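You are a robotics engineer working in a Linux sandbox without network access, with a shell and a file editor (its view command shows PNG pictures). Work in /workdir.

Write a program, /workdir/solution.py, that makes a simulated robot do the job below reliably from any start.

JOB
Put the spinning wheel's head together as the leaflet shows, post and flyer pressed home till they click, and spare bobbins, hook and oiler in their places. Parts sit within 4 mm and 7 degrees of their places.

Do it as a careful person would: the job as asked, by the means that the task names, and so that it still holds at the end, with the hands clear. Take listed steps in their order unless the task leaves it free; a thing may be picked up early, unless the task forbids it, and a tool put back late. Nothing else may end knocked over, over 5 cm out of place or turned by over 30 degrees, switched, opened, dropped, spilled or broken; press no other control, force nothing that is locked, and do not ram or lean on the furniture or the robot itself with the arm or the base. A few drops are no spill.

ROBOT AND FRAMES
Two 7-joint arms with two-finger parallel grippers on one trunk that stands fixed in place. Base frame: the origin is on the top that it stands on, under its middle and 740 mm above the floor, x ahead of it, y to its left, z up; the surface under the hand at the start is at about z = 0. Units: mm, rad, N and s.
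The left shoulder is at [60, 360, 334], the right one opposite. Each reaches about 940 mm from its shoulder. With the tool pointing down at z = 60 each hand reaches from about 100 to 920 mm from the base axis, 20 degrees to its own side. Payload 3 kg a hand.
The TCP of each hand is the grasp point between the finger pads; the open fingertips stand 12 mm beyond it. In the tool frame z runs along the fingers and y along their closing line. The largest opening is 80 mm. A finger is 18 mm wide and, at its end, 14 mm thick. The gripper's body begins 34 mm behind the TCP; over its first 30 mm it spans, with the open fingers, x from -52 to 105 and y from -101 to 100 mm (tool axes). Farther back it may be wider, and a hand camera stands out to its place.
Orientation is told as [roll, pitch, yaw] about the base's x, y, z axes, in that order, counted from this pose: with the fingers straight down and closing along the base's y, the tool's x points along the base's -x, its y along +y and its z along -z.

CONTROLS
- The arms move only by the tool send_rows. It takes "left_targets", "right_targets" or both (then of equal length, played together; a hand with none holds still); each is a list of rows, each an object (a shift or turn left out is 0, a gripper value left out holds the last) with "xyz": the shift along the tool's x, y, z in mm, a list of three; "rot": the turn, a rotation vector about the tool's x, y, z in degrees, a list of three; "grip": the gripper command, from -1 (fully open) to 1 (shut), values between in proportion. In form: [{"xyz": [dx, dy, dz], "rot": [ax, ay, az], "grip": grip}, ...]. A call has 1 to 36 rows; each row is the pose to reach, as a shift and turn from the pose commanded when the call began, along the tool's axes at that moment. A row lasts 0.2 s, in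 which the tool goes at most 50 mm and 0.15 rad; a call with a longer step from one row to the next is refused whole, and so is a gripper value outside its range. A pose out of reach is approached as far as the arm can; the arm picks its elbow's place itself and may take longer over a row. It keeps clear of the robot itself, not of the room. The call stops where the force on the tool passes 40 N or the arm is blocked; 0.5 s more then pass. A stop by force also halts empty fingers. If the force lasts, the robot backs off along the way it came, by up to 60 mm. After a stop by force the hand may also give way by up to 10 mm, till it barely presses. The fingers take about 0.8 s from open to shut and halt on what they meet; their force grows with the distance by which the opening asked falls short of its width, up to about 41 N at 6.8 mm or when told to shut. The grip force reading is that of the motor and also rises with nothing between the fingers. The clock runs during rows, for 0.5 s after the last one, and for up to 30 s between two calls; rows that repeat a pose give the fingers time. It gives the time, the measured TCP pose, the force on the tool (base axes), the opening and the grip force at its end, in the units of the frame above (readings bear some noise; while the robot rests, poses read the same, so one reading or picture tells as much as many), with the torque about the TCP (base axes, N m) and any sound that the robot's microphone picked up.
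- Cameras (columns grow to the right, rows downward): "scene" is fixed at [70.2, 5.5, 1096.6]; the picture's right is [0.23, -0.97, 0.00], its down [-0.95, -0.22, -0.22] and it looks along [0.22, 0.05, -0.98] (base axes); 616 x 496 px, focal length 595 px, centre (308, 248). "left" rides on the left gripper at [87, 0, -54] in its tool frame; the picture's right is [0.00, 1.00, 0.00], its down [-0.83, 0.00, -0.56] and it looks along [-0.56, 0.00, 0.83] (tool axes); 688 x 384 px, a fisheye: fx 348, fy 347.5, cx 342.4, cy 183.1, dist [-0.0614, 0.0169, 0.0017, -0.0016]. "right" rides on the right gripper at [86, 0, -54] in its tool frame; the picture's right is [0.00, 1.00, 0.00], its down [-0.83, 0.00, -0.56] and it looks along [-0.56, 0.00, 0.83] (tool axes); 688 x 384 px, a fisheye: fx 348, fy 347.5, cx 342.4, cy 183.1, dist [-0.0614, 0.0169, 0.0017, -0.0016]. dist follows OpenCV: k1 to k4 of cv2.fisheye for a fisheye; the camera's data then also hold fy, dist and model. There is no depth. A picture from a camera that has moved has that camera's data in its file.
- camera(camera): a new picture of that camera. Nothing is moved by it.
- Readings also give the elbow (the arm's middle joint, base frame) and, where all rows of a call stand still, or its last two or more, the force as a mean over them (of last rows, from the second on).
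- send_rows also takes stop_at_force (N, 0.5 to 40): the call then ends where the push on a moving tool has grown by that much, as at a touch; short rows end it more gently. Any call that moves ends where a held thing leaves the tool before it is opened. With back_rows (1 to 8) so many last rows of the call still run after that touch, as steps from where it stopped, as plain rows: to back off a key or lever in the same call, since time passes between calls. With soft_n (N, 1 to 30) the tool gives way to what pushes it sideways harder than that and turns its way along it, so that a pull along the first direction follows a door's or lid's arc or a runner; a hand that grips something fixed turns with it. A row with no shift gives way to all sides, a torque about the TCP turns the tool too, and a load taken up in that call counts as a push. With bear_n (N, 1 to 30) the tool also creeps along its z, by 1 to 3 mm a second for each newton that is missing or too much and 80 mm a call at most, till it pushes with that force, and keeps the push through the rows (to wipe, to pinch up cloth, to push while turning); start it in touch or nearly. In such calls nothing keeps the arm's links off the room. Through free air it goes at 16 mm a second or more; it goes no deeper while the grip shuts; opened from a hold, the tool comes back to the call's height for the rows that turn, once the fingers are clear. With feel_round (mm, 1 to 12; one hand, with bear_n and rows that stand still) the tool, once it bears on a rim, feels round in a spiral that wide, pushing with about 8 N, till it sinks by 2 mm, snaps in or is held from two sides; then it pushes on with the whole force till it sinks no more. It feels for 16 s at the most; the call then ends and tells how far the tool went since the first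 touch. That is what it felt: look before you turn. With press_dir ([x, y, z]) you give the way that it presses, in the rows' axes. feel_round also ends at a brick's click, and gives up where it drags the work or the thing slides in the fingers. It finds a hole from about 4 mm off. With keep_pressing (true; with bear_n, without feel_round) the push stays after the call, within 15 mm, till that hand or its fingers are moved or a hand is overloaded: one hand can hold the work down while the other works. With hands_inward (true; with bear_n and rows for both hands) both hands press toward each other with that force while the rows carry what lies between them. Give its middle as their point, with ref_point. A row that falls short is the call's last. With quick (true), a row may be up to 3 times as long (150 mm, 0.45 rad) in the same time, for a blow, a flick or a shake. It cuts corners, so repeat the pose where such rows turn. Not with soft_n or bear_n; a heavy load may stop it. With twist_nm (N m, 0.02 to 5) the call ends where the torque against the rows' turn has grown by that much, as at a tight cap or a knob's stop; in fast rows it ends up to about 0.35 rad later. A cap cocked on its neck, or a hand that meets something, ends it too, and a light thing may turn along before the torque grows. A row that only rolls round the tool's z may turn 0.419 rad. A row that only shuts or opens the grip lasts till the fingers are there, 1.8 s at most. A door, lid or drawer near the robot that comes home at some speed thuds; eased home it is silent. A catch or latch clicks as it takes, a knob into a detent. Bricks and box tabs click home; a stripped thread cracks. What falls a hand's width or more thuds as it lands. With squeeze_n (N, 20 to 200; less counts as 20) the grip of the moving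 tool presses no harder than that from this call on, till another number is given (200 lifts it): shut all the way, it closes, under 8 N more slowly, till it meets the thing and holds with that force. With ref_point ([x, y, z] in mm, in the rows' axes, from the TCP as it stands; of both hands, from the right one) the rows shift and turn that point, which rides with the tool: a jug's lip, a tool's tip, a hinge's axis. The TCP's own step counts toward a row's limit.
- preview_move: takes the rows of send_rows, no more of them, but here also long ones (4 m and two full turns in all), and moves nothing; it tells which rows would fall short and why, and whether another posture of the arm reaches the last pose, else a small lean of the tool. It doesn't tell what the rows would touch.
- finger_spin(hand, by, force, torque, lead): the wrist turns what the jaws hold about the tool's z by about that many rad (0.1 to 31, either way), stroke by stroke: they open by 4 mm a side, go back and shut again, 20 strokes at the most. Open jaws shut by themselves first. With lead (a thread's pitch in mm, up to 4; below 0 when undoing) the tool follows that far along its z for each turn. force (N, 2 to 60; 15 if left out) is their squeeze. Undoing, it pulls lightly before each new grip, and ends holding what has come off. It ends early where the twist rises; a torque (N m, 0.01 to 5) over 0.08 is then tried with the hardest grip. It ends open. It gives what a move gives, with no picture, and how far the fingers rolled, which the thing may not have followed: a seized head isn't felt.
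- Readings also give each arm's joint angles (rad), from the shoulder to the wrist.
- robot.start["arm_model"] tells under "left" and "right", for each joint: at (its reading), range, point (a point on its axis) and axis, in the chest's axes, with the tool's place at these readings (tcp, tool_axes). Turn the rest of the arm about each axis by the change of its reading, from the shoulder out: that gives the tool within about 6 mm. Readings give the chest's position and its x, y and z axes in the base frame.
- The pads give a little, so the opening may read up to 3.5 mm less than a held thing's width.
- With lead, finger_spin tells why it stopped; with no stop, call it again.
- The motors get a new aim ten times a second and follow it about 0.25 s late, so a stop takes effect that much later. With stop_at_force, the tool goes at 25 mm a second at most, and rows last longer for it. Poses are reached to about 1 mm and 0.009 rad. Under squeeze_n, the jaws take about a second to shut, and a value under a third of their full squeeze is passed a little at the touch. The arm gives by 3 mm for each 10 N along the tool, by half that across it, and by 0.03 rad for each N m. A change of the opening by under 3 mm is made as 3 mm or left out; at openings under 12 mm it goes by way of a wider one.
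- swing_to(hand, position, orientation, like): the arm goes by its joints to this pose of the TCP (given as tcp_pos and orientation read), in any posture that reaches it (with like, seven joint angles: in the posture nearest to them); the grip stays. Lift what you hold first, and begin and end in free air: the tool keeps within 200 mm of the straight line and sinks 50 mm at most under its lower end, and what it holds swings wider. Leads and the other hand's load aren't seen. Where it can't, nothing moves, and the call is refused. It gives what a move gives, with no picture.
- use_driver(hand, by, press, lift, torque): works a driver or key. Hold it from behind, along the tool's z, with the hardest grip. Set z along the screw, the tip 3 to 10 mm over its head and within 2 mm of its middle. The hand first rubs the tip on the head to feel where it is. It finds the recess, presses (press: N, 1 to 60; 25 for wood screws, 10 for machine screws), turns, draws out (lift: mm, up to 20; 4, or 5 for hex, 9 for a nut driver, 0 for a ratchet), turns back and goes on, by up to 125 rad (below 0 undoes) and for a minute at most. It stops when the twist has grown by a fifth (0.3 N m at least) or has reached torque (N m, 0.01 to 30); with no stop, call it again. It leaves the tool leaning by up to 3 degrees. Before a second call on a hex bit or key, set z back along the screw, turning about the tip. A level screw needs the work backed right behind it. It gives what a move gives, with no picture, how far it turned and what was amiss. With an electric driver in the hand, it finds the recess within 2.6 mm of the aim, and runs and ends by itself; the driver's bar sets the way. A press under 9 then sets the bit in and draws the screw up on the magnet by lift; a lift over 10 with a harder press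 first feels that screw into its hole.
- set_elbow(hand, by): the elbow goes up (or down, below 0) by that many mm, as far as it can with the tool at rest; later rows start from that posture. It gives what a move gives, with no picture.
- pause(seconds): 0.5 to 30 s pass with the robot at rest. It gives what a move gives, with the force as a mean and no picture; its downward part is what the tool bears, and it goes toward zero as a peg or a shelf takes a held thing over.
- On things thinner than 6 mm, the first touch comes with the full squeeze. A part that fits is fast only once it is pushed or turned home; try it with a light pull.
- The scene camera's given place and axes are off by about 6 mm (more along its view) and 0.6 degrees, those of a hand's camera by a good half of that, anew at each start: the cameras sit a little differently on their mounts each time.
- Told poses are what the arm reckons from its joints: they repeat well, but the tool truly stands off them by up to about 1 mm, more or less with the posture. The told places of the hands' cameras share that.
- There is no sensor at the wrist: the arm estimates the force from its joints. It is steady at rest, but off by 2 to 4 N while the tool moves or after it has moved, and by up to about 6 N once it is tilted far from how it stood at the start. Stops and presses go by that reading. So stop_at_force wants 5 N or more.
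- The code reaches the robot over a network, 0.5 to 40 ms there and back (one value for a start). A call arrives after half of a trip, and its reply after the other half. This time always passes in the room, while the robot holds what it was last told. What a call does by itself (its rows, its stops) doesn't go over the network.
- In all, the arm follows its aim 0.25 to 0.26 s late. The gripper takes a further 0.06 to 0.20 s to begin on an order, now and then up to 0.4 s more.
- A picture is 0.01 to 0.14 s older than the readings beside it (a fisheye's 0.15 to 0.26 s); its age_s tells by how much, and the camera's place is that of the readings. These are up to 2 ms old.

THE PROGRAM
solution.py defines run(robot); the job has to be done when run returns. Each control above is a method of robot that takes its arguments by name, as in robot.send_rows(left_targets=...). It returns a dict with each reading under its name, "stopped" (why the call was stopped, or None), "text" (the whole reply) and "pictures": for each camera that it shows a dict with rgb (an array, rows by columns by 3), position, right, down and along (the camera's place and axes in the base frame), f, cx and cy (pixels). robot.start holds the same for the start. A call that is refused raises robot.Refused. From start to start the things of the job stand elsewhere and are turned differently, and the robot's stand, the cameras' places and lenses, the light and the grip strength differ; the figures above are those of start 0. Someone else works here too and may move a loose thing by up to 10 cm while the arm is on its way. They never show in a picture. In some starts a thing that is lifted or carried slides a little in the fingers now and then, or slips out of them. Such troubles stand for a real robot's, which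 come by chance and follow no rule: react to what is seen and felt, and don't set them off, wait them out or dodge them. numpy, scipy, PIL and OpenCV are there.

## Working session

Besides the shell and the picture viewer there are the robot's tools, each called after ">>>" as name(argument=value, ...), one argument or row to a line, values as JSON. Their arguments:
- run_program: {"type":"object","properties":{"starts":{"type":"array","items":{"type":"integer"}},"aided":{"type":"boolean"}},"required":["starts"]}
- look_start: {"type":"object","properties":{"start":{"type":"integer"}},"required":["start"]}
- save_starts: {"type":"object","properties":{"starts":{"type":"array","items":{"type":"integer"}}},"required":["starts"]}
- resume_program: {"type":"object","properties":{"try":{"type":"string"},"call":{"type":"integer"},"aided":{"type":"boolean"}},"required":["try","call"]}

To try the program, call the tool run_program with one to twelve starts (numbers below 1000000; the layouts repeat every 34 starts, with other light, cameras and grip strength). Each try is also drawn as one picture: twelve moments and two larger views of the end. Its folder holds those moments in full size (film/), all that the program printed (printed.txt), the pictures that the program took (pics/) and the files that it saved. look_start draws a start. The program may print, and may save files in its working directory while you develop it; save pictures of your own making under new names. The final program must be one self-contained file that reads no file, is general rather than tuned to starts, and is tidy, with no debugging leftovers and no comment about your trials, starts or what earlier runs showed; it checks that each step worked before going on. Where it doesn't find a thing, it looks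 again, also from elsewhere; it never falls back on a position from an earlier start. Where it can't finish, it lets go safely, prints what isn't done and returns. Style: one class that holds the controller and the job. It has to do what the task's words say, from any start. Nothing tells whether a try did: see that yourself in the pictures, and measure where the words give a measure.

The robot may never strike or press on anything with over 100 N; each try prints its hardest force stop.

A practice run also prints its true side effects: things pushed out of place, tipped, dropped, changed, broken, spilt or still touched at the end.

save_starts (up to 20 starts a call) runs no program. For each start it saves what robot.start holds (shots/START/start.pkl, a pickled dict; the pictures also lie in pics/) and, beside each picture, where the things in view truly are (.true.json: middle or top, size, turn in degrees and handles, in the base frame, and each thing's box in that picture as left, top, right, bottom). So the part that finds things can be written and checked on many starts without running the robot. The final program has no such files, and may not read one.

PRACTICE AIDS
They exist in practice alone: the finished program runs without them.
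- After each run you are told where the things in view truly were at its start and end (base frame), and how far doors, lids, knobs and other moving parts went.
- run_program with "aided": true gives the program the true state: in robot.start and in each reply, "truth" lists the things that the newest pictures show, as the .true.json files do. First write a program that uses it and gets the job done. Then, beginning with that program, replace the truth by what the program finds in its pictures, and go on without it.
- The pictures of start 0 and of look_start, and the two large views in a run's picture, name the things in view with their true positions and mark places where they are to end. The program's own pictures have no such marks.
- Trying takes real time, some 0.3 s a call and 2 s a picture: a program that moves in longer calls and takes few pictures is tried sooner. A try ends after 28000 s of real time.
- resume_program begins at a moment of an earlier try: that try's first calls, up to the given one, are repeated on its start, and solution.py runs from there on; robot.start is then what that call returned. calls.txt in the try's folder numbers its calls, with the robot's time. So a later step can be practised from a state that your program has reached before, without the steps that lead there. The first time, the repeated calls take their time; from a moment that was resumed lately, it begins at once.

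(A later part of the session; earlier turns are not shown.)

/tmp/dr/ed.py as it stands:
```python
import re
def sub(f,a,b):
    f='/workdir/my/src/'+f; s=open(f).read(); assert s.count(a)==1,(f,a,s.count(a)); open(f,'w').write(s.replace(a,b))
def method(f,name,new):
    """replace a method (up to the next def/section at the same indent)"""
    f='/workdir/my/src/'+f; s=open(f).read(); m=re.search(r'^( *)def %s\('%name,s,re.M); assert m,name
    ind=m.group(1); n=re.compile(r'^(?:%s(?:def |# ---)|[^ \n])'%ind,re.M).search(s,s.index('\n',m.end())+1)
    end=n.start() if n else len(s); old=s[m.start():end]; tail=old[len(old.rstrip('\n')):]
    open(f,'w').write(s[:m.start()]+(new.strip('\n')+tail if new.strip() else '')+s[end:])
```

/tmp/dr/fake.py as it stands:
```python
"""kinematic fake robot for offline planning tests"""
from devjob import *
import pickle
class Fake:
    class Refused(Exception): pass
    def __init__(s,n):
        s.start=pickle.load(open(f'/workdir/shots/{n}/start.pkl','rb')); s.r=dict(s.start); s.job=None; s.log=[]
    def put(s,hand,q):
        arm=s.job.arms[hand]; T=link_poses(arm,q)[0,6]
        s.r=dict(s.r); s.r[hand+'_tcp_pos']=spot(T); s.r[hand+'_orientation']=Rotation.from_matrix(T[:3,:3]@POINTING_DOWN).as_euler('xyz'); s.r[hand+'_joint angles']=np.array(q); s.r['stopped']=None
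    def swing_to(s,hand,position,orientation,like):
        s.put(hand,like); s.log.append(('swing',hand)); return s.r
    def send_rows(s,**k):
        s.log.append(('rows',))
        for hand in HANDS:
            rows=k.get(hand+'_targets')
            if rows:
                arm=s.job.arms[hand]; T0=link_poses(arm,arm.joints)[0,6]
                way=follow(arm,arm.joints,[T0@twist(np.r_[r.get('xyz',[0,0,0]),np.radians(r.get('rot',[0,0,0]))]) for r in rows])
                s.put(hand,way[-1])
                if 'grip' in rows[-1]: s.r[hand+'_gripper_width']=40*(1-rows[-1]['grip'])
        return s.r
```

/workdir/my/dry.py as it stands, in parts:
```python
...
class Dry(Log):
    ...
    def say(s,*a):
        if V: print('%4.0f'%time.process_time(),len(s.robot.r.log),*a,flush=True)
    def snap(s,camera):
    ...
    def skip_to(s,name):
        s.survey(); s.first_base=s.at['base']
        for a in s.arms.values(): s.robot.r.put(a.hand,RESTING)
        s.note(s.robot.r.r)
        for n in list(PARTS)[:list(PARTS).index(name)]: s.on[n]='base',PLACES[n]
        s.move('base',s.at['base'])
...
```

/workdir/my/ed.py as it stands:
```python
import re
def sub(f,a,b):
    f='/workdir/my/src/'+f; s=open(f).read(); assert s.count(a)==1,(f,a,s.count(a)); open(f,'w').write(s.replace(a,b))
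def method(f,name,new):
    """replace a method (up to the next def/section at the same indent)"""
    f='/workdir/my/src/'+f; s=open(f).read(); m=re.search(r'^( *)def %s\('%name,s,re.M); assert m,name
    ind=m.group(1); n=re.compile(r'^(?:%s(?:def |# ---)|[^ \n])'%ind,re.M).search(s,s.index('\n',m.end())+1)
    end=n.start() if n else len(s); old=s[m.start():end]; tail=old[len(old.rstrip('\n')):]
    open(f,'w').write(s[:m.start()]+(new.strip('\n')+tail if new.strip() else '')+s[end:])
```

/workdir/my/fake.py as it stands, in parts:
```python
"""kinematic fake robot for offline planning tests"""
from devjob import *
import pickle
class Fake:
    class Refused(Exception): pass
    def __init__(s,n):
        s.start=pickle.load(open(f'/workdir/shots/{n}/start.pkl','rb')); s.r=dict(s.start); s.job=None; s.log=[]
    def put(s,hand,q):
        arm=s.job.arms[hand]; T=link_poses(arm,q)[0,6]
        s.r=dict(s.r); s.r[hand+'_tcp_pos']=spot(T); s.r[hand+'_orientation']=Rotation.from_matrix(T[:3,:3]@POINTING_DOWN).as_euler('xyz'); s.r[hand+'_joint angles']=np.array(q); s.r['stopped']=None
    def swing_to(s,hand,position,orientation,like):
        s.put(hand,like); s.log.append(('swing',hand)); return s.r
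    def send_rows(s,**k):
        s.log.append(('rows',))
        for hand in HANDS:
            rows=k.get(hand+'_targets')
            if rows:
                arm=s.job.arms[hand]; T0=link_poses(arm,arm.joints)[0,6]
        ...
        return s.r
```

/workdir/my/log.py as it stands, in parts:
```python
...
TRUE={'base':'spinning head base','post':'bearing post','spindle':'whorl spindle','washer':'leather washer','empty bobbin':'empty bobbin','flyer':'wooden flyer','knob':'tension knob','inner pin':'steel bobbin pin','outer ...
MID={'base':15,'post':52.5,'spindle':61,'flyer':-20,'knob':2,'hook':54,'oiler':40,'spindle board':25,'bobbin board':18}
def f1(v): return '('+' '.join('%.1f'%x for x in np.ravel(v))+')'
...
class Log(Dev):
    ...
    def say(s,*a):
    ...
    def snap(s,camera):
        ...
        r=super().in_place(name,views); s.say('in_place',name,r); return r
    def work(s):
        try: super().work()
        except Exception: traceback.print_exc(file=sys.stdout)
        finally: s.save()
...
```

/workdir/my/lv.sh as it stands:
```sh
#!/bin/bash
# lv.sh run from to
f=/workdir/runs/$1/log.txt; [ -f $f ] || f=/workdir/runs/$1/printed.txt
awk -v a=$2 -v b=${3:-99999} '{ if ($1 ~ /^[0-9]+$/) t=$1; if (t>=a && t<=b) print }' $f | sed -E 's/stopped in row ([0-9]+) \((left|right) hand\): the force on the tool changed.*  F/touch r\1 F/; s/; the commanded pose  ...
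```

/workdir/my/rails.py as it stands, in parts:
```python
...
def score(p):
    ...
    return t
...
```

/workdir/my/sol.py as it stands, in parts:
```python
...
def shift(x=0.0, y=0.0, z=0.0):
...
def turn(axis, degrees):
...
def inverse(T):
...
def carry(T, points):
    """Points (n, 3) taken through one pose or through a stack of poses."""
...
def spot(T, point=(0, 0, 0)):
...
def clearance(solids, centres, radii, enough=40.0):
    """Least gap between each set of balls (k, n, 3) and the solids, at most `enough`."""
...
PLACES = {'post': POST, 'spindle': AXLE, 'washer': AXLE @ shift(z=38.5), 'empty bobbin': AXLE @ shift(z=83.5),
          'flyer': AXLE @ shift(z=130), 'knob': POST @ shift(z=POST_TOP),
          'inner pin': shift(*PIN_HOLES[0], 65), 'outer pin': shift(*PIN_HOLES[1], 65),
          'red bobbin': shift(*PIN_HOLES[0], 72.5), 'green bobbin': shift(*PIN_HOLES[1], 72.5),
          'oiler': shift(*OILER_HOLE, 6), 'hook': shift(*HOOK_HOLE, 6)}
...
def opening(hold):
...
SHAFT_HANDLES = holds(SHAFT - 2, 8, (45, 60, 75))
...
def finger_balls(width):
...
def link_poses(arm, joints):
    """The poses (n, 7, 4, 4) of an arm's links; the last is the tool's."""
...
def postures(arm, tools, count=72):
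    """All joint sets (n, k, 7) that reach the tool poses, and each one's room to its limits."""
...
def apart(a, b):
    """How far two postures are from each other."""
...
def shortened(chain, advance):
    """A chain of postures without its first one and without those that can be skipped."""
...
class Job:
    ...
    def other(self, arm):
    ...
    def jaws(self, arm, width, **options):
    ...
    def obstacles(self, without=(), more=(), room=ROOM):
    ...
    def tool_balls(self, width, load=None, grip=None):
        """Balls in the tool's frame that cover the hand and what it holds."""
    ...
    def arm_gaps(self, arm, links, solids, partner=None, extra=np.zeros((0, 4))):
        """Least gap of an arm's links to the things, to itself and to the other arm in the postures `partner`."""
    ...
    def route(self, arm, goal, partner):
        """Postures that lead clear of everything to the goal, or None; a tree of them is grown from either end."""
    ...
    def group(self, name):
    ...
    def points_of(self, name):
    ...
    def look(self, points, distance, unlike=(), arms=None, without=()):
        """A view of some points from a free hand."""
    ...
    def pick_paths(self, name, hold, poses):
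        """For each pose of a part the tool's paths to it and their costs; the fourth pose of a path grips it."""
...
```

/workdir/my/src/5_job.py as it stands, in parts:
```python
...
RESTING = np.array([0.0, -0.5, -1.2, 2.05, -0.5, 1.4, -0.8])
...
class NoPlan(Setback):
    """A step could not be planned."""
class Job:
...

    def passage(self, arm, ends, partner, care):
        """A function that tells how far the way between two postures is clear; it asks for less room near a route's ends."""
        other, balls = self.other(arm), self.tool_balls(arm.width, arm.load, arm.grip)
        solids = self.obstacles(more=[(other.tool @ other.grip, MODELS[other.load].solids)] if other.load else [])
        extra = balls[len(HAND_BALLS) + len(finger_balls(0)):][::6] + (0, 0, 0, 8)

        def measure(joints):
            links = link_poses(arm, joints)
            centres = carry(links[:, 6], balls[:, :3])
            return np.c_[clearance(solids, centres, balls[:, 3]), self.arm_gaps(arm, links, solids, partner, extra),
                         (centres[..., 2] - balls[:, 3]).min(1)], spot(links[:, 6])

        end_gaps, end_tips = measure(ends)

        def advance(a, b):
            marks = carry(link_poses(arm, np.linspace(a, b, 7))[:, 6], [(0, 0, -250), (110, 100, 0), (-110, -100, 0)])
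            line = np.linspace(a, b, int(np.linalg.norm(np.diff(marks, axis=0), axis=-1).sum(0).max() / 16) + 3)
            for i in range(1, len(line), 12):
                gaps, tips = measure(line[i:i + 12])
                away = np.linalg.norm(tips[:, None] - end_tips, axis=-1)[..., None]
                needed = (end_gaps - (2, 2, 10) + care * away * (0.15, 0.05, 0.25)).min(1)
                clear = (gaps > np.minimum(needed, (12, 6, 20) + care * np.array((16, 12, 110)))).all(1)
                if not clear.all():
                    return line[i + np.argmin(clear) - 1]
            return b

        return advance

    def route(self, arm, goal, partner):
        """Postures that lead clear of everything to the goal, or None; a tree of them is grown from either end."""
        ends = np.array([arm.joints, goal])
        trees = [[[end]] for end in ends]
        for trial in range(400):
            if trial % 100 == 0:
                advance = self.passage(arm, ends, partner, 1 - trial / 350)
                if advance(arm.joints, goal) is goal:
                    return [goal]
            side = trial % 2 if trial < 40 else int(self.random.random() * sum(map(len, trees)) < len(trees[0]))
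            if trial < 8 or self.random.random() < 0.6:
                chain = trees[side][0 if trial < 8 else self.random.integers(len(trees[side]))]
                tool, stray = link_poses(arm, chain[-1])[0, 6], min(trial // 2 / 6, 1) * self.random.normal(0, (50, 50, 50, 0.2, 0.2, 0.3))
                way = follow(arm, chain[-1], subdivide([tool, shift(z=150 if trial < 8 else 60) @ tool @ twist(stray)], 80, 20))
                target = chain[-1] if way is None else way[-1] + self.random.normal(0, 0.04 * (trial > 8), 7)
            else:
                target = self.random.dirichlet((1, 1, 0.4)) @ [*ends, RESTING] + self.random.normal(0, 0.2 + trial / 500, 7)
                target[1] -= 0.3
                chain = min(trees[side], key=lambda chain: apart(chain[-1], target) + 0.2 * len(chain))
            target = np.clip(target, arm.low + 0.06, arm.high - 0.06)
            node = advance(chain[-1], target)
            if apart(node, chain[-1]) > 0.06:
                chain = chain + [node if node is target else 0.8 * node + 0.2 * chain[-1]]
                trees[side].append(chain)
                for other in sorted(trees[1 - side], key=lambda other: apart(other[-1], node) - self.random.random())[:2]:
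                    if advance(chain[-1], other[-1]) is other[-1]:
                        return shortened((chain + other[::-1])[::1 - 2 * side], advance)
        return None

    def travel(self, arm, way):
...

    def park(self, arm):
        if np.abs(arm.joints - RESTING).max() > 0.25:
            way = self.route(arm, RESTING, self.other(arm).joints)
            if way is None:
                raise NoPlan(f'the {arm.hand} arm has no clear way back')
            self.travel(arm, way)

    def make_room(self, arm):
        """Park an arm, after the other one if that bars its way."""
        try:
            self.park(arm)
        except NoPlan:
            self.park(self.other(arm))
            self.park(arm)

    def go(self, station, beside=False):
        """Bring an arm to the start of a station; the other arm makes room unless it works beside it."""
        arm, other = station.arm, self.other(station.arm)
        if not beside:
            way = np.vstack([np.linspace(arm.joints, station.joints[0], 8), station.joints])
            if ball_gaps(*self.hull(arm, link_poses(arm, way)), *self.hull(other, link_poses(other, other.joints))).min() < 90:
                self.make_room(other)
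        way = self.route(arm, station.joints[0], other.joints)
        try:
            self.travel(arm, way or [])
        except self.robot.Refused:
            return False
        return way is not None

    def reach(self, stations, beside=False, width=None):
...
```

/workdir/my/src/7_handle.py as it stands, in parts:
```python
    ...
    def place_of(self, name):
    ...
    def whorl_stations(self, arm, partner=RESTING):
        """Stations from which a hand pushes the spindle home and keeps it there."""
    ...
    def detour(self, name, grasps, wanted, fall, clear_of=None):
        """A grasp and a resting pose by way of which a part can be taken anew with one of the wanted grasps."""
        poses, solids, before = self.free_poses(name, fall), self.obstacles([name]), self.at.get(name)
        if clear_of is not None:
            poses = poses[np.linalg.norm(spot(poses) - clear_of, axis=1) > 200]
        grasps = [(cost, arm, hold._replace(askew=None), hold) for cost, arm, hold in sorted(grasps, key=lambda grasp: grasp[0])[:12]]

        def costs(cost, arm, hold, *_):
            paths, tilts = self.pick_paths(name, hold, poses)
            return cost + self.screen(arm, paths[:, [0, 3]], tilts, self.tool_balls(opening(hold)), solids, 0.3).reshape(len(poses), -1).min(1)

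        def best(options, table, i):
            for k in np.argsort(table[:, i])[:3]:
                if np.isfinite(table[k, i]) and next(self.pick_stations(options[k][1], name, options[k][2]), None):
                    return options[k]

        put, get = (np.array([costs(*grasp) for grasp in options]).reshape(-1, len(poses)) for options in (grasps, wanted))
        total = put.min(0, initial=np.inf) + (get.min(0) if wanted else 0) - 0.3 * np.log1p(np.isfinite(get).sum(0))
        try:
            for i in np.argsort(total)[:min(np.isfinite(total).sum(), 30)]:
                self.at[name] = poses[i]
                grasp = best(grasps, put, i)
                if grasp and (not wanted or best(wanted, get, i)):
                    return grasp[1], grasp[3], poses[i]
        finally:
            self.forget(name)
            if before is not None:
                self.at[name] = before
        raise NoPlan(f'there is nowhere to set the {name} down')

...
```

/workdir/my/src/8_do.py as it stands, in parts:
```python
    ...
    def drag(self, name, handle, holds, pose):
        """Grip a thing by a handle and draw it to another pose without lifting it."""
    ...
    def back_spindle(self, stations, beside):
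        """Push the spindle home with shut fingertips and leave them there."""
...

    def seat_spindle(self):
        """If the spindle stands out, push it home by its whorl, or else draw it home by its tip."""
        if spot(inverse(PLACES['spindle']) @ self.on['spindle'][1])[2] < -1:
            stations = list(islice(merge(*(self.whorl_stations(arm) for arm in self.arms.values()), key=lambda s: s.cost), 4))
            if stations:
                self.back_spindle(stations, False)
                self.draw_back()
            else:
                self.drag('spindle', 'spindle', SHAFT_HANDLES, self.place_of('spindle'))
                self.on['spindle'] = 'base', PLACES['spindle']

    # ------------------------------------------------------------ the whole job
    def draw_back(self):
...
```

```bash
cd /workdir/my; python3 - <<'Q'
from ed import *
sub('../log.py',"""        try: super().work()
""","""        try: super().work(); s.score()
""")
sub('../log.py',"    def work(s):","""    def score(s):
        if not s.robot.truths: return
        n=len(s.views); s.setbacks=0; s.snap('scene')
        with suppress(Setback): s.look(s.points_of('base')+60*Z,330,without=s.group('base'))
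        T=[t for v in s.views[n:] for t in v.truth]; b=[t for t in T if t['name']==TRUE['base']][0]
        B=shift(*b['centre'][:2])@turn(Z,b['yaw']); out=[]
        for name in PARTS:
            c=[t for t in T if t['name']==TRUE[name]]
            if not c: out.append(name+' unseen'); continue
            p=spot(PLACES[name],(0,0,MID.get(name,0))); t=min(c,key=lambda t:np.linalg.norm(spot(inverse(B),t['centre'])-p)); e=spot(inverse(B),t['centre'])-p
            tilt=min(t['tilt']%90,-t['tilt']%90)
            if np.linalg.norm(e)>2.5 or tilt>3: out.append('%s %s tilt %d'%(name,f1(e),t['tilt']))
        print('SCORE',out,'base moved %.0f'%np.linalg.norm(spot(B)-spot(s.first_base)),'t %.0f'%s.reply['clock'])
    def work(s):""")
s=open('log.py').read()
s+='''class Drop(Log):
    """lets parts fall while they are carried"""
    def __init__(s,robot,names=None):
        super().__init__(robot); import os,re
        m=re.search(r'start(\\d+)',os.getcwd()); h=int(m.group(1)) if m else int(robot.start['pictures']['scene']['rgb'][::7,::7].sum())
        s.rng=np.random.default_rng(h); s.drops=names or list(PARTS)[h%4::4]; s.count=None; print('drops',s.drops,'cwd',os.getcwd()[-20:])
    def put(s,arm):
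        if arm.load in s.drops: s.drops.remove(arm.load); s.count=int(s.rng.integers(0,3))
        try: super().put(arm)
        finally: s.count=None
    def drop(s,arm):
        s.count=None; s.say('DROP',arm.load,f1(spot(arm.tool)))
        s.robot.send_rows(**{arm.hand+'_targets':[{'grip':-1}]*2}); s.jaws(arm,0)
    def travel(s,arm,way):
        if s.count is not None and arm.load and way:
            for k,goal in enumerate(way):
                if k==min(s.count,len(way)-1):
                    super().travel(arm,[arm.joints+(goal-arm.joints)*s.rng.uniform(.2,1)]); s.drop(arm)
                super().travel(arm,[goal])
        else: super().travel(arm,way)
'''
open('log.py','w').write(s)
Q
sleep 200; cat o1.txt o2.txt | cut -c1-200
```

```text
== 6
    6 {'rows': 139, 'snap': 50, 'swing': 127} cpu 55
/workdir/my/sol.py:1122: UserWarning: Gimbal lock detected. Setting third angle to zero since it is not possible to uniquely determine all angles.
  self.swing(arm, joints)
/workdir/my/devjob.py:35: UserWarning: Gimbal lock detected. Setting third angle to zero since it is not possible to uniquely determine all angles.
  r=getattr(s.r,n)(**k)
== 7
    7 {'rows': 143, 'snap': 51, 'swing': 127} cpu 87
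== 9
    9 {'rows': 139, 'snap': 50, 'swing': 120} cpu 78
== 10
    10 {'rows': 134, 'snap': 47, 'swing': 99} cpu 69
== 13
    13 {'rows': 151, 'snap': 51, 'swing': 115} cpu 104
== 14
    14 {'rows': 140, 'snap': 51, 'swing': 141} cpu 94
== 15
    15 {'swing': 3} cpu 187
== 16
    16 {'rows': 132, 'snap': 49, 'swing': 109} cpu 80
== 22
    22 {'rows': 153, 'swing': 142, 'snap': 53} cpu 162
== 23
    23 {'rows': 139, 'swing': 111, 'snap': 50} cpu 52
== 24
    24 {'rows': 148, 'swing': 110, 'snap': 52} cpu 87
== 25
    25 {'rows': 141, 'swing': 132, 'snap': 51} cpu 97
== 26
    26 {'rows': 159, 'swing': 115, 'snap': 52} cpu 73
== 27
    27 {'rows': 158, 'swing': 133, 'snap': 55} cpu 96
== 28
    28 {'rows': 75, 'swing': 86, 'snap': 27} cpu 202
```

```bash
cd /workdir/my; export OMP_NUM_THREADS=1 OPENBLAS_NUM_THREADS=1; grep -h "cpu" o1.txt o2.txt | tail -n +9 | cut -c1-100 | grep -v " 2[2-8] {"; (timeout 100 python3 dry.py 15 v > o1.txt 2>&1 &  timeout 200 python3 dry.py 28 v > o2.txt 2>&1; wait); for f in o1.txt o2.txt; do grep -v "fit\|took\|in_place\|enter\|aim\|let go" $f | cut -c1-130 | head -34; done
```

```text
    17 {'rows': 149, 'snap': 51, 'swing': 96} cpu 129
    18 {'rows': 131, 'snap': 47, 'swing': 82} cpu 43
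    19 {'rows': 142, 'snap': 51, 'swing': 113} cpu 56
    20 {'rows': 132, 'snap': 49, 'swing': 78} cpu 34
    21 {'rows': 36, 'snap': 13, 'swing': 57} cpu 100
    29 {'rows': 137, 'swing': 96, 'snap': 48} cpu 67
    30 {'rows': 136, 'swing': 106, 'snap': 48} cpu 74
    31 {'rows': 138, 'swing': 131, 'snap': 48} cpu 71
    32 {'rows': 138, 'swing': 97, 'snap': 48} cpu 46
    33 {'rows': 147, 'swing': 127, 'snap': 52} cpu 99
== 15
   1 0 SEE_TO post
   2 0 MAKE_WAY post
   8 0 DETOUR post
  20 0 DETOUR post
  33 0 DETOUR post
  33 0 DETOUR post
  33 0 DETOUR post
  33 0 >>> Setback with the post: no hand can take the post.
  35 0 MAKE_WAY post
  41 0 DETOUR post
  54 0 DETOUR post
  65 0 DETOUR post
  65 0 DETOUR post
  65 0 DETOUR post
  65 0 >>> Setback with the post: no hand can take the post.
  65 0 LAY_ASIDE left
  65 0 LAY_ASIDE right
  66 0 MAKE_WAY post
  71 0 DETOUR post
  81 0 DETOUR post
  90 0 DETOUR post
  90 0 DETOUR post
  90 0 DETOUR post
  90 0 >>> Setback with the post: no hand can take the post.
  91 0 MAKE_WAY post
  96 0 DETOUR post
== 28
   1 0 SEE_TO post
   2 0 MAKE_WAY post
  10 0 DETOUR spindle (145.2 746.3 18.0)
  12 0 TAKE spindle left hold 6 False (0.0 0.0 45.0) (-1.0 0.0 -0.3) 8 64
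  12 9 SET_DOWN left (340.0 80.0 24.0)
  14 24 MAKE_WAY post
  22 24 DETOUR oiler (145.2 746.3 18.0)
  42 24 TAKE oiler left hold 0 False (0.0 0.0 50.0) (0.0 0.0 -1.0) 24 4
  43 34 SET_DOWN left (580.0 -20.0 0.0)
  46 44 TAKE post left hold 12 False (0.0 0.0 85.0) (0.9 0.0 -0.5) 40 0.0
  46 55 PUT left
  46 58 OBSERVE
  49 70 SEE_TO spindle
  50 70 MAKE_WAY spindle
  50 70 BETTER_BASE spindle
  50 70 DRAG base post (341.3 211.7 0.0)
  53 83 TAKE spindle left hold 15 False (0.0 0.0 75.0) (1.0 0.0 -0.3) 8 94
  53 95 PUT left
  53 98 OBSERVE
  56 112 BACK_SPINDLE
  57 122 SEE_TO washer
  60 122 TAKE washer left hold 2 False (9.7 0.0 6.6) (-1.0 0.0 -0.3) 28 5
  60 130 PUT left
  60 133 BACK_SPINDLE
  66 152 SEE_TO empty bobbin
  71 152 TAKE empty bobbin left hold 0 False (0.0 0.0 0.0) (-1.0 0.0 -0.0) 20.6 0.0
  78 166 PUT left
  79 170 BACK_SPINDLE
  83 187 SEE_TO flyer
  84 187 TAKE flyer right hold 12 False (3.9 0.0 32.3) (-1.0 0.0 0.2) 16 0.0
  94 188 >>> Setback with the flyer: the right arm has no clear way back.
  95 188 TAKE flyer right hold 14 False (3.9 -0.7 32.3) (-1.0 0.2 0.2) 16 0.0
 106 188 >>> Setback with the flyer: the right arm has no clear way back.
```

```bash
cd /workdir/my; export OMP_NUM_THREADS=1 OPENBLAS_NUM_THREADS=1; cat > g8.py <<'Q'
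import dry; from dry import *
dry.V=False
class D(Dry):
    def say(s,*a):
        if a[0]=='>>>': print(*a)
    def make_room(s,arm):
        try: super().make_room(arm)
        except Setback:
            for a in s.arms.values():
                o=s.other(a); print(a.hand,a.joints,spot(a.tool),a.tool[:3,2],a.load,a.width)
                L=link_poses(a,a.joints); b=s.tool_balls(a.width,a.load,a.grip); print(' gaps',s.arm_gaps(a,L,s.obstacles()),s.arm_gaps(a,L,s.obstacles(),o.joints),'hand',clearance(s.obstacles(),carry(L[:,6],b[:,:3]),b[:,3]),'rest',s.arm_gaps(a,link_poses(a,RESTING),s.obstacles(),o.joints))
                print(' route if other parked',[s.route(a,RESTING,RESTING) is not None for _ in range(3)],'as is',[s.route(a,RESTING,o.joints) is not None for _ in range(3)])
            pickle.dump((s.at,s.on,s.keep_out,{h:vars(a) for h,a in s.arms.items()}),open('g8_%d.pkl'%s.n,'wb'))
            sys.exit()
D(int(sys.argv[1])).work()
Q
timeout 300 python3 g8.py 28 > o1.txt 2>&1 & timeout 300 python3 g8.py 21 > o2.txt 2>&1; wait; cat o1.txt o2.txt | cut -c1-200 | head -40; cat g5.py | head -30; cat top.py | head -8
```

```text
left [ 1.25 -0.05 -0.48  2.57 -0.41  1.07 -2.01] [351.28 147.26 169.3 ] [-0.03  0.5  -0.87] None 28.6
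 gaps [40.] [24.41] hand [31.26] rest [3.62]
 route if other parked [True, True, True] as is [False, False, False]
right [ 1.52  0.38  0.06  2.16 -1.22  1.23 -0.95] [207.52 161.75 169.27] [ 0.87 -0.07 -0.48] None 30.0
 gaps [19.39] [19.39] hand [28.85] rest [40.]
 route if other parked [True, True, True] as is [False, False, False]
>>> Setback with the spindle: there is no clear way there.
>>> Setback with the spindle: there is no clear way there.
>>> Setback with the spindle: there is no clear way there.
>>> Setback with the spindle: there is no clear way there.
>>> Setback with the spindle: there is no clear way there.
>>> Setback with the spindle: there is no clear way there.
>>> Setback with the spindle: there is no clear way there.
>>> Setback with the spindle: there is no clear way there.
>>> Setback with the spindle: there is no clear way there.
>>> Stopped: the spindle could not be put in its place.
>>> Not done: washer, empty bobbin, flyer, knob, inner pin, outer pin, red bobbin, green bobbin, oiler, hook.
import dry; from dry import *
dry.V=False
def hs(name,arm,h): return '%s%d'%(arm.hand[0],[x is h for x in PARTS[name].holds].index(True))
for a in sys.argv[1:]:
    n,name=a.split(':'); name=[p for p in PARTS if p.startswith(name)][0]; j=Dry(int(n)); j.skip_to(name); b=j.at['base']
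    print('==',n,name); print(' want',*[hs(name,a,h) for _,a,h in j.fitting_grasps(name)])
    print(' can',*[hs(name,a,h) for c,a,h in j.grasps(name)])
    for o in list(PARTS)[list(PARTS).index(name)+1:]:
        if np.linalg.norm(spot(j.at[o])-spot(j.at[name]))<170:
            T=j.at.pop(o); print(' without',o,*[hs(name,a,h) for c,a,h in j.grasps(name)]); j.at[o]=T
"""top.py n,n : plan view of layouts"""
from dry import *
from lib import tile
def plan(j,label):
    im=np.full((290,560,3),235,np.uint8); P=lambda p:np.c_[(900-p[:,1])*.33-10,(780-p[:,0])*.33].astype(np.int32)
    C={'robot':(120,120,120),'paper':(150,200,255),'other':(255,200,200),'mahogany':(140,50,30),'beech':(200,160,90),'steel':(0,0,0),'red':(255,0,0),'green':(0,160,0),'blue':(0,0,255),'yellow':(220,200,0),'black':(0,0,0),'brass':(200,160,0)}
    for n,T,ss in [('',np.eye(4),ROOM[2:]+j.keep_out)]+[(n,T,MODELS[n].solids) for n,T in sorted(j.at.items(),key=lambda x:x[0] in PARTS)]:
        for s in ss:
```

```bash
cd /workdir/my; export OMP_NUM_THREADS=1 OPENBLAS_NUM_THREADS=1; python3 - <<'Q'
from ed import *
sub('5_job.py','''    def route(self, arm, goal, partner):
        """Postures that lead clear of everything to the goal, or None; a tree of them is grown from either end."""
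        ends = np.array([arm.joints, goal])''','''    def route(self, arm, goal):
        """Postures that lead clear of everything toward the goal, and whether they get there; a tree of them is grown from either end."""
        ends = np.array([arm.joints, goal])''')
sub('5_job.py',"self.passage(arm, ends, partner, 1 - trial / 350)","self.passage(arm, ends, 1 - trial / 350)")
sub('5_job.py',"def passage(self, arm, ends, partner, care):","def passage(self, arm, ends, care):")
sub('5_job.py',"self.arm_gaps(arm, links, solids, partner, extra),","self.arm_gaps(arm, links, solids, other.joints, extra),")
sub('5_job.py',"                    return [goal]\n","                    return [goal], True\n")
sub('5_job.py',"""[::1 - 2 * side], advance)
        return None
""","""[::1 - 2 * side], advance), True
        return shortened(min(trees[0], key=lambda chain: apart(chain[-1], goal)), advance), False
""")
method('5_job.py','park','''
    def park(self, arm):
        """Take an arm as near to its resting posture as it can get; tell whether it got there."""
        way, arrives = self.route(arm, RESTING) if np.abs(arm.joints - RESTING).max() > 0.25 else ([], True)
        self.travel(arm, way)
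        return arrives
''')
method('5_job.py','make_room','''
    def make_room(self, arm):
        """Park an arm; where the other one bars its way, the two give way in turn."""
        for _ in range(3):
            if self.park(arm):
                return
            self.park(self.other(arm))
''')
sub('5_job.py',"""        way = self.route(arm, station.joints[0], other.joints)
        try:
            self.travel(arm, way or [])
        except self.robot.Refused:
            return False
        return way is not None
""","""        way, arrives = self.route(arm, station.joints[0])
        if not arrives and not beside and np.abs(other.joints - RESTING).max() > 0.25:
            self.make_room(other)
            way, arrives = self.route(arm, station.joints[0])
        try:
            self.travel(arm, way if arrives else [])
        except self.robot.Refused:
            return False
        return arrives
""")
method('8_do.py','seat_spindle','''
    def seat_spindle(self):
        """If the spindle stands out, push it home by its whorl, or else draw it home by its tip."""
        if spot(inverse(PLACES['spindle']) @ self.on['spindle'][1])[2] < -1:
            try:
                self.back_spindle(merge(*(self.whorl_stations(arm) for arm in self.arms.values()), key=lambda s: s.cost), False)
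                self.draw_back()
            except NoPlan:
                self.drag('spindle', 'spindle', SHAFT_HANDLES, self.place_of('spindle'))
                self.on['spindle'] = 'base', PLACES['spindle']
''')
sub('7_handle.py','''        poses, solids, before = self.free''','''        if not grasps:
            raise NoPlan(f'no hand can take the {name}')
        poses, solids, before = self.free''')
sub('7_handle.py',"put.min(0, initial=np.inf)","put.min(0)")
sub('../dry.py',"        if V: print(","        if V or a[0]=='>>>': print(")
Q
./build.sh; (timeout 400 python3 dry.py 21,28 > o1.txt 2>&1 &  python3 g5.py 15:post; python3 top.py 15,21; wait); cat o1.txt | cut -c1-150
```

```text
== 15 post
 want l0 r0 l1 r1 l2 r2 l3 r3 l4 r4 l5 r5 l6 r6 l7 r7 l8 r9 l11 r11 l12 l13 r13 l15 r15 l17 r17 l18 r19 l89 r89 l90 r90 l91 r91 l92 r92 l93 r93 l94 r94 l95 r95 l96 r96 l97 r97 l98 r98 l99 r99 l100 r100 l101 r101 l102 r102 l103 l104 l105 l106 r106 l107 r107 l108 r108 l109
 can
 without knob
== 21
 150 376 >>> The head is put together.
    21 {'rows': 163, 'swing': 158, 'snap': 55} cpu 150
== 28
 257 356 >>> The head is put together.
    28 {'rows': 156, 'swing': 148, 'snap': 52} cpu 106
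```

View /workdir/my/v.png

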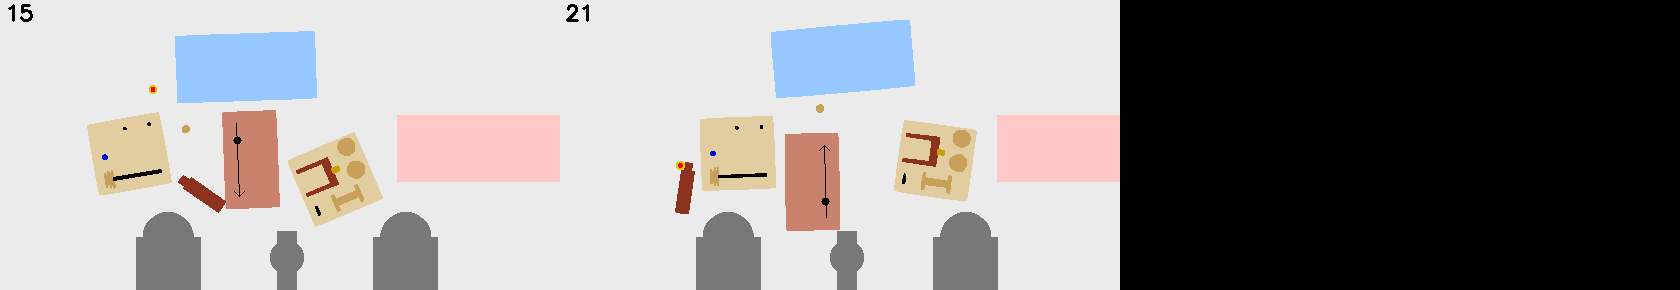

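```bash
cd /workdir/my; export OMP_NUM_THREADS=1 OPENBLAS_NUM_THREADS=1; cat > g10.py <<'Q'
import dry; from dry import *
dry.V=False
n,name=sys.argv[1].split(':'); name=[p for p in PARTS if p.startswith(name)][0]; j=Dry(int(n)); j.skip_to(name)
print(spot(j.at[name]),j.at[name][:3,2]); S=j.obstacles()
for k,h in enumerate(PARTS[name].holds):
    paths,c=j.pick_paths(name,h,j.at[name][None]); b=j.tool_balls(opening(h))
    for p,ci in zip(paths,c):
        g=clearance(S,carry(p,b[:,:3]),b[:,3]).min()
        if np.isfinite(ci) and g>-3:
            out=[]
            for a in j.arms.values():
                q,room=postures(a,p[3:4]); ok=room[0]>.05
                if ok.any():
                    L=link_poses(a,q[0][ok]); g0=j.arm_gaps(a,L,S); g1=j.arm_gaps(a,L,S,RESTING); out.append('%s %d room %.2f gap %.0f %.0f'%(a.hand,ok.sum(),room.max(),g0.max(),g1.max()))
            hand=np.vstack([HAND_BALLS[::2], finger_balls(30)[::7]])
            print(k,h.askew is not None,p[3][:3,2],'hand %.1f trunk %.0f'%(g,clearance(TRUNK,carry(p,hand[:,:3]),hand[:,3],99).min()),out)
Q
python3 g10.py 15:post | cut -c1-170 | head -50
```

```text
[224.97 302.37  18.  ] [-0.57 -0.82  0.  ]
11 False [ 0.29  0.41 -0.87] hand 2.0 trunk 2 ['left 36 room 0.24 gap -20 -20', 'right 123 room 0.61 gap -20 -20']
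12 False [ 0.29  0.41 -0.87] hand 0.6 trunk 6 ['left 36 room 0.24 gap -16 -16', 'right 122 room 0.95 gap -16 -16']
27 False [-0.33 -0.47 -0.82] hand 6.9 trunk 12 ['left 24 room 0.14 gap -10 -10']
41 False [ 0.33  0.47 -0.82] hand 2.3 trunk 10 ['left 20 room 0.13 gap -12 -12', 'right 128 room 0.60 gap -12 -12']
42 False [ 0.33  0.47 -0.82] hand 2.3 trunk 10 ['left 19 room 0.13 gap -12 -12', 'right 122 room 0.84 gap -12 -12']
54 True [-0.24  0.17 -0.96] hand 2.7 trunk 10 ['left 30 room 0.21 gap -12 -12', 'right 31 room 0.95 gap -12 -12']
55 True [-0.24  0.17 -0.96] hand 2.7 trunk 6 ['left 24 room 0.21 gap -16 -16', 'right 31 room 0.85 gap -16 -16']
62 True [-0.24  0.17 -0.96] hand 0.9 trunk 5 ['left 33 room 0.21 gap -17 -17', 'right 35 room 1.03 gap -17 -17']
63 True [-0.24  0.17 -0.96] hand 0.9 trunk 9 ['left 23 room 0.21 gap -13 -13', 'right 31 room 0.91 gap -13 -13']
73 True [-0.15 -0.21 -0.97] hand 8.4 trunk 21 ['left 37 room 0.20 gap -1 -1', 'right 22 room 0.78 gap -1 -1']
74 True [-0.15 -0.21 -0.97] hand -2.6 trunk -3 ['left 43 room 0.20 gap -25 -25', 'right 22 room 0.78 gap -25 -25']
75 True [-0.15 -0.21 -0.97] hand 8.4 trunk 19 ['left 41 room 0.20 gap -3 -3', 'right 22 room 0.78 gap -3 -3']
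76 True [-0.15 -0.21 -0.97] hand -2.6 trunk -1 ['left 27 room 0.20 gap -23 -23', 'right 20 room 0.69 gap -23 -23']
77 True [-0.29 -0.41 -0.87] hand 4.6 trunk 31 ['left 27 room 0.21 gap 9 9', 'right 16 room 0.51 gap 9 9']
78 True [-0.29 -0.41 -0.87] hand 3.3 trunk 4 ['left 30 room 0.21 gap -18 -18', 'right 16 room 0.51 gap -18 -18']
79 True [-0.29 -0.41 -0.87] hand 1.2 trunk 26 ['left 32 room 0.21 gap 4 4', 'right 16 room 0.51 gap 4 4']
```

```bash
cd /workdir/my; export OMP_NUM_THREADS=1 OPENBLAS_NUM_THREADS=1; ./lv.sh 022_start83 150 400 130 | grep -v "^REFUSED\|refused half" | head -24; cat exp_gap2.py | head -40
```

```text
 152 #53 v16 find oiler 1 0.48 (508.3 406.2 0) err(-0.7 0.2 0) 0.42 0.11 0.09
 152 #53 v16 SEE_TO post
 152 #53 v16 MAKE_WAY post
 152 #53 v16 DETOUR post
 152 #53 v16 TAKE post left hold 77 True (7.8 0 3.5) (-0.9 0 0.5) 40 None
 178 #58 v17 fit post (-1.5 -0.4 -0.1 0.1 -0.2 0) sup 0.51 n 452 err(-0.9 0.1 -0.4) tilt 90
 180 #59 v17 ! stopped in row 3 (left hand): the arm was blocked (forearm on something outside) F (1.7 1.6 -2.7) (-0.5 -0.3 0.2)
 182 #60 v17 ! stopped in row 1 (left hand): the arm was blocked (forearm on something outside) F (0.9 1.2 -2.2) (-0.1 0 0.3)
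Setback with the post: the fingers met something beside the post.
 183 #61 v17 MAKE_WAY post
 183 #61 v17 DETOUR post
 183 #61 v17 TAKE post left hold 77 True (7.8 0 3.5) (-0.9 0 0.5) 40 None
 198 #63 v18 fit post (0.7 0.6 -0.3 0.9 0.1 0.3) sup 0.57 n 498 err(0 0.6 -1.3) tilt 90
 201 #65 v18 ! stopped in row 1 (left hand): the arm was blocked (forearm on something outside) F (0.9 -1.3 -0.4) (-1.7 0.3 0.4)
Setback with the post: the fingers met something beside the post.
 202 #66 v18 MAKE_WAY post
 202 #66 v18 DETOUR post
 202 #66 v18 TAKE post left hold 77 True (7.8 0 3.5) (-0.9 0 0.5) 40 None
 228 #71 v19 fit post (0.5 0 0 0.5 0.2 -0.2) sup 0.57 n 485 err(0.4 0.7 -1.6) tilt 90
 230 #72 v19 ! stopped in row 3 (left hand): the arm was blocked (forearm on something outside) F (0.1 0.7 -3.3) (-1.3 1.1 -0.1)
 231 #73 v19 ! stopped in row 1 (left hand): the arm was blocked (forearm on something outside) F (1.4 0.1 -0.4) (-0.5 0.7 0.3)
Setback with the post: the fingers met something beside the post.
 232 #74 v19 MAKE_WAY post
 232 #74 v19 DETOUR post
import sys; sys.path.insert(0,'/workdir/my')
from log import *
import re
def run(robot):
    j=Job(robot); rng=np.random.default_rng(time.time_ns()%100000); j.keep_out=[box((0,800),(-2000,2000),(0,135),'other'),box((480,800),(-2000,2000),(0,280),'other')]
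    L,R=j.arms['left'],j.arms['right']; data=[]; t0=time.time(); solids=j.obstacles(); n=len(ARM_LINK)
    for arm in (L,R): j.jaws(arm,0)
    def gaps(arm,q):
        A,ra=j.hull(link_poses(arm,q)); o=j.other(arm); B,rb=j.hull(link_poses(o,o.joints))
        D=np.linalg.norm(A[:,:,None]-B[0][None,None],axis=-1)-ra[:,None]-rb
        return D.min((1,2)),np.minimum(D[:,n:].min((1,2)),D[:,:,n:].min((1,2))),clearance(solids,A[:,9:],ra[9:])
    while time.time()-t0<480:
        a,b=(L,R) if rng.random()<.5 else (R,L)
        A,ra=j.hull(link_poses(a,a.joints)); B,rb=j.hull(link_poses(b,b.joints))
        D=np.linalg.norm(A[0][:,None]-B[0][None],axis=-1)-ra[:,None]-rb; m,k=np.unravel_index(D.argmin(),D.shape)
        away=unit(B[0][k]-A[0][m]); g=D.min(); b.aim=b.tool
        for trial in range(12):
            P=shift(*(away*np.clip(95-g,0,200)+rng.normal(0,25,3)+.15*((300,0,240)-spot(b.tool))))@b.tool
            P[:3,:3]=Rotation.from_rotvec(rng.normal(0,(.2,.2,.4))).as_matrix()@P[:3,:3]
            if angle(P[:3,2],-Z)>70: continue
            out=subdivide([b.tool,shift(*away*np.clip(50-g,1,60))@b.tool,P],35,7); q=follow(b,b.joints,out)
            if q is None or np.minimum(q-b.low,b.high-q)[-1].min()<.25 or len(out)>14: continue
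            G=gaps(b,q)
            if G[2].min()<5 or G[1].min()<-8 or G[0][-1]<70: continue
            B=j.hull(link_poses(b,q[-1]))[0][0]; d=unit(A[0][rng.integers(18,31)]-B[rng.integers(22,31)])
            inn=[shift(*d*s)@P for s in np.arange(8,170,8)]; w=follow(b,q[-1],inn)
            if w is None: continue
            G=gaps(b,w); ok=(G[0]>-30)&(G[1]>-2)&(G[2]>5)&(np.minimum(w-b.low,b.high-w).min(1)>.1); c=len(ok) if ok.all() else np.argmin(ok)
            if c>3 and G[0][c-1]<40: break
        else:
            if g>150: j.send(b,[shift(*-away*60)@b.tool])
            elif rng.random()<.3: j.send(b,[shift(*away*50+(0,0,15))@b.tool])
            continue
        poses=out+inn[:c]
        rows=[{'xyz': c[:3].tolist(), 'rot': np.degrees(c[3:]).tolist()} for c in [untwist(inverse(b.tool)@T) for T in poses]]
        try:
            t=robot.preview_move(**{b.hand+'_targets':rows})['text']; m=re.search(r'\(row (\d+): ([^;]*);',t)
            if m: rows=rows[:int(m.group(1))]
            r=robot.send_rows(**{b.hand+'_targets':rows})
        except robot.Refused as e: print(e); continue
```

```bash
cd /workdir/my; ls; ls src; wc -l src/* sol.py final.py; cat build.sh; cat ed.py; cat devsol.py
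```

```text
__pycache__
build.sh
c1.py
c2.py
c3.py
c4.py
c5.py
c6.py
c7.py
c8.py
c9.py
cal0.npy
cal0.py
cal10.pkl
d1.py
d2.py
dev.py
devjob.py
devsol.py
diag.py
dims.py
dry.py
dry1.txt
ed.py
exp1.py
exp_gap.py
exp_gap2.py
f1.py
f2.py
f3.py
f4.py
f5.py
fake.py
final.py
ft.py
g1.py
g10.py
g2.py
g3.py
g4.py
g5.py
g6.py
g7.py
g8.py
g8_28.pkl
g9.py
h1.py
h2.py
h3.py
kin.py
leaf.png
lib.py
log.py
lv.sh
m0.png
m1.png
m2.png
m3.png
m4.png
m5.png
meas.py
mont.py
o1.txt
o2.txt
o_emptybobbin.png
o_flyer.png
o_greenbobbin.png
o_hook.png
o_innerpin.png
o_knob.png
o_oiler.png
o_post.png
o_redbobbin.png
o_spindle.png
o_washer.png
rails.py
rect.py
show.py
sol.py
src
src_022
st.py
stats.py
sv.py
t.py
t1.py
t10.py
t11.py
t12.py
t13.py
t14.py
t15.py
t16.py
t17.py
t18.py
t2.py
t3.py
t4.py
t5.py
t6.py
t7.py
t8.py
t9.py
tab.py
tab2.py
top.py
v.png
vt.py
w0.pkl
1_geom.py
2_models.py
3_vision.py
4_arm.py
5_job.py
6_see.py
6_tfind.py
7_handle.py
8_do.py
   197 src/1_geom.py
   221 src/2_models.py
   237 src/3_vision.py
   188 src/4_arm.py
   310 src/5_job.py
   131 src/6_see.py
   241 src/6_tfind.py
   150 src/7_handle.py
   439 src/8_do.py
  2130 sol.py
  2127 final.py
  6371 total
#!/bin/bash
cd /workdir/my; python3 - <<'Q'
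import glob
s='\n\n'.join(open(f).read().rstrip('\n')+'\n' for f in sorted(glob.glob('src/*.py')))
open('sol.py','w').write(s)
open('final.py','w').write(''.join(l for l in s.splitlines(True) if '#DBG' not in l))
Q
import re
def sub(f,a,b):
    f='/workdir/my/src/'+f; s=open(f).read(); assert s.count(a)==1,(f,a,s.count(a)); open(f,'w').write(s.replace(a,b))
def method(f,name,new):
    """replace a method (up to the next def/section at the same indent)"""
    f='/workdir/my/src/'+f; s=open(f).read(); m=re.search(r'^( *)def %s\('%name,s,re.M); assert m,name
    ind=m.group(1); n=re.compile(r'^(?:%s(?:def |# ---)|[^ \n])'%ind,re.M).search(s,s.index('\n',m.end())+1)
    end=n.start() if n else len(s); old=s[m.start():end]; tail=old[len(old.rstrip('\n')):]
    open(f,'w').write(s[:m.start()]+(new.strip('\n')+tail if new.strip() else '')+s[end:])
import sys; sys.path.insert(0,'/workdir/my')
from log import *
def run(robot):
    Log(robot).work()
```

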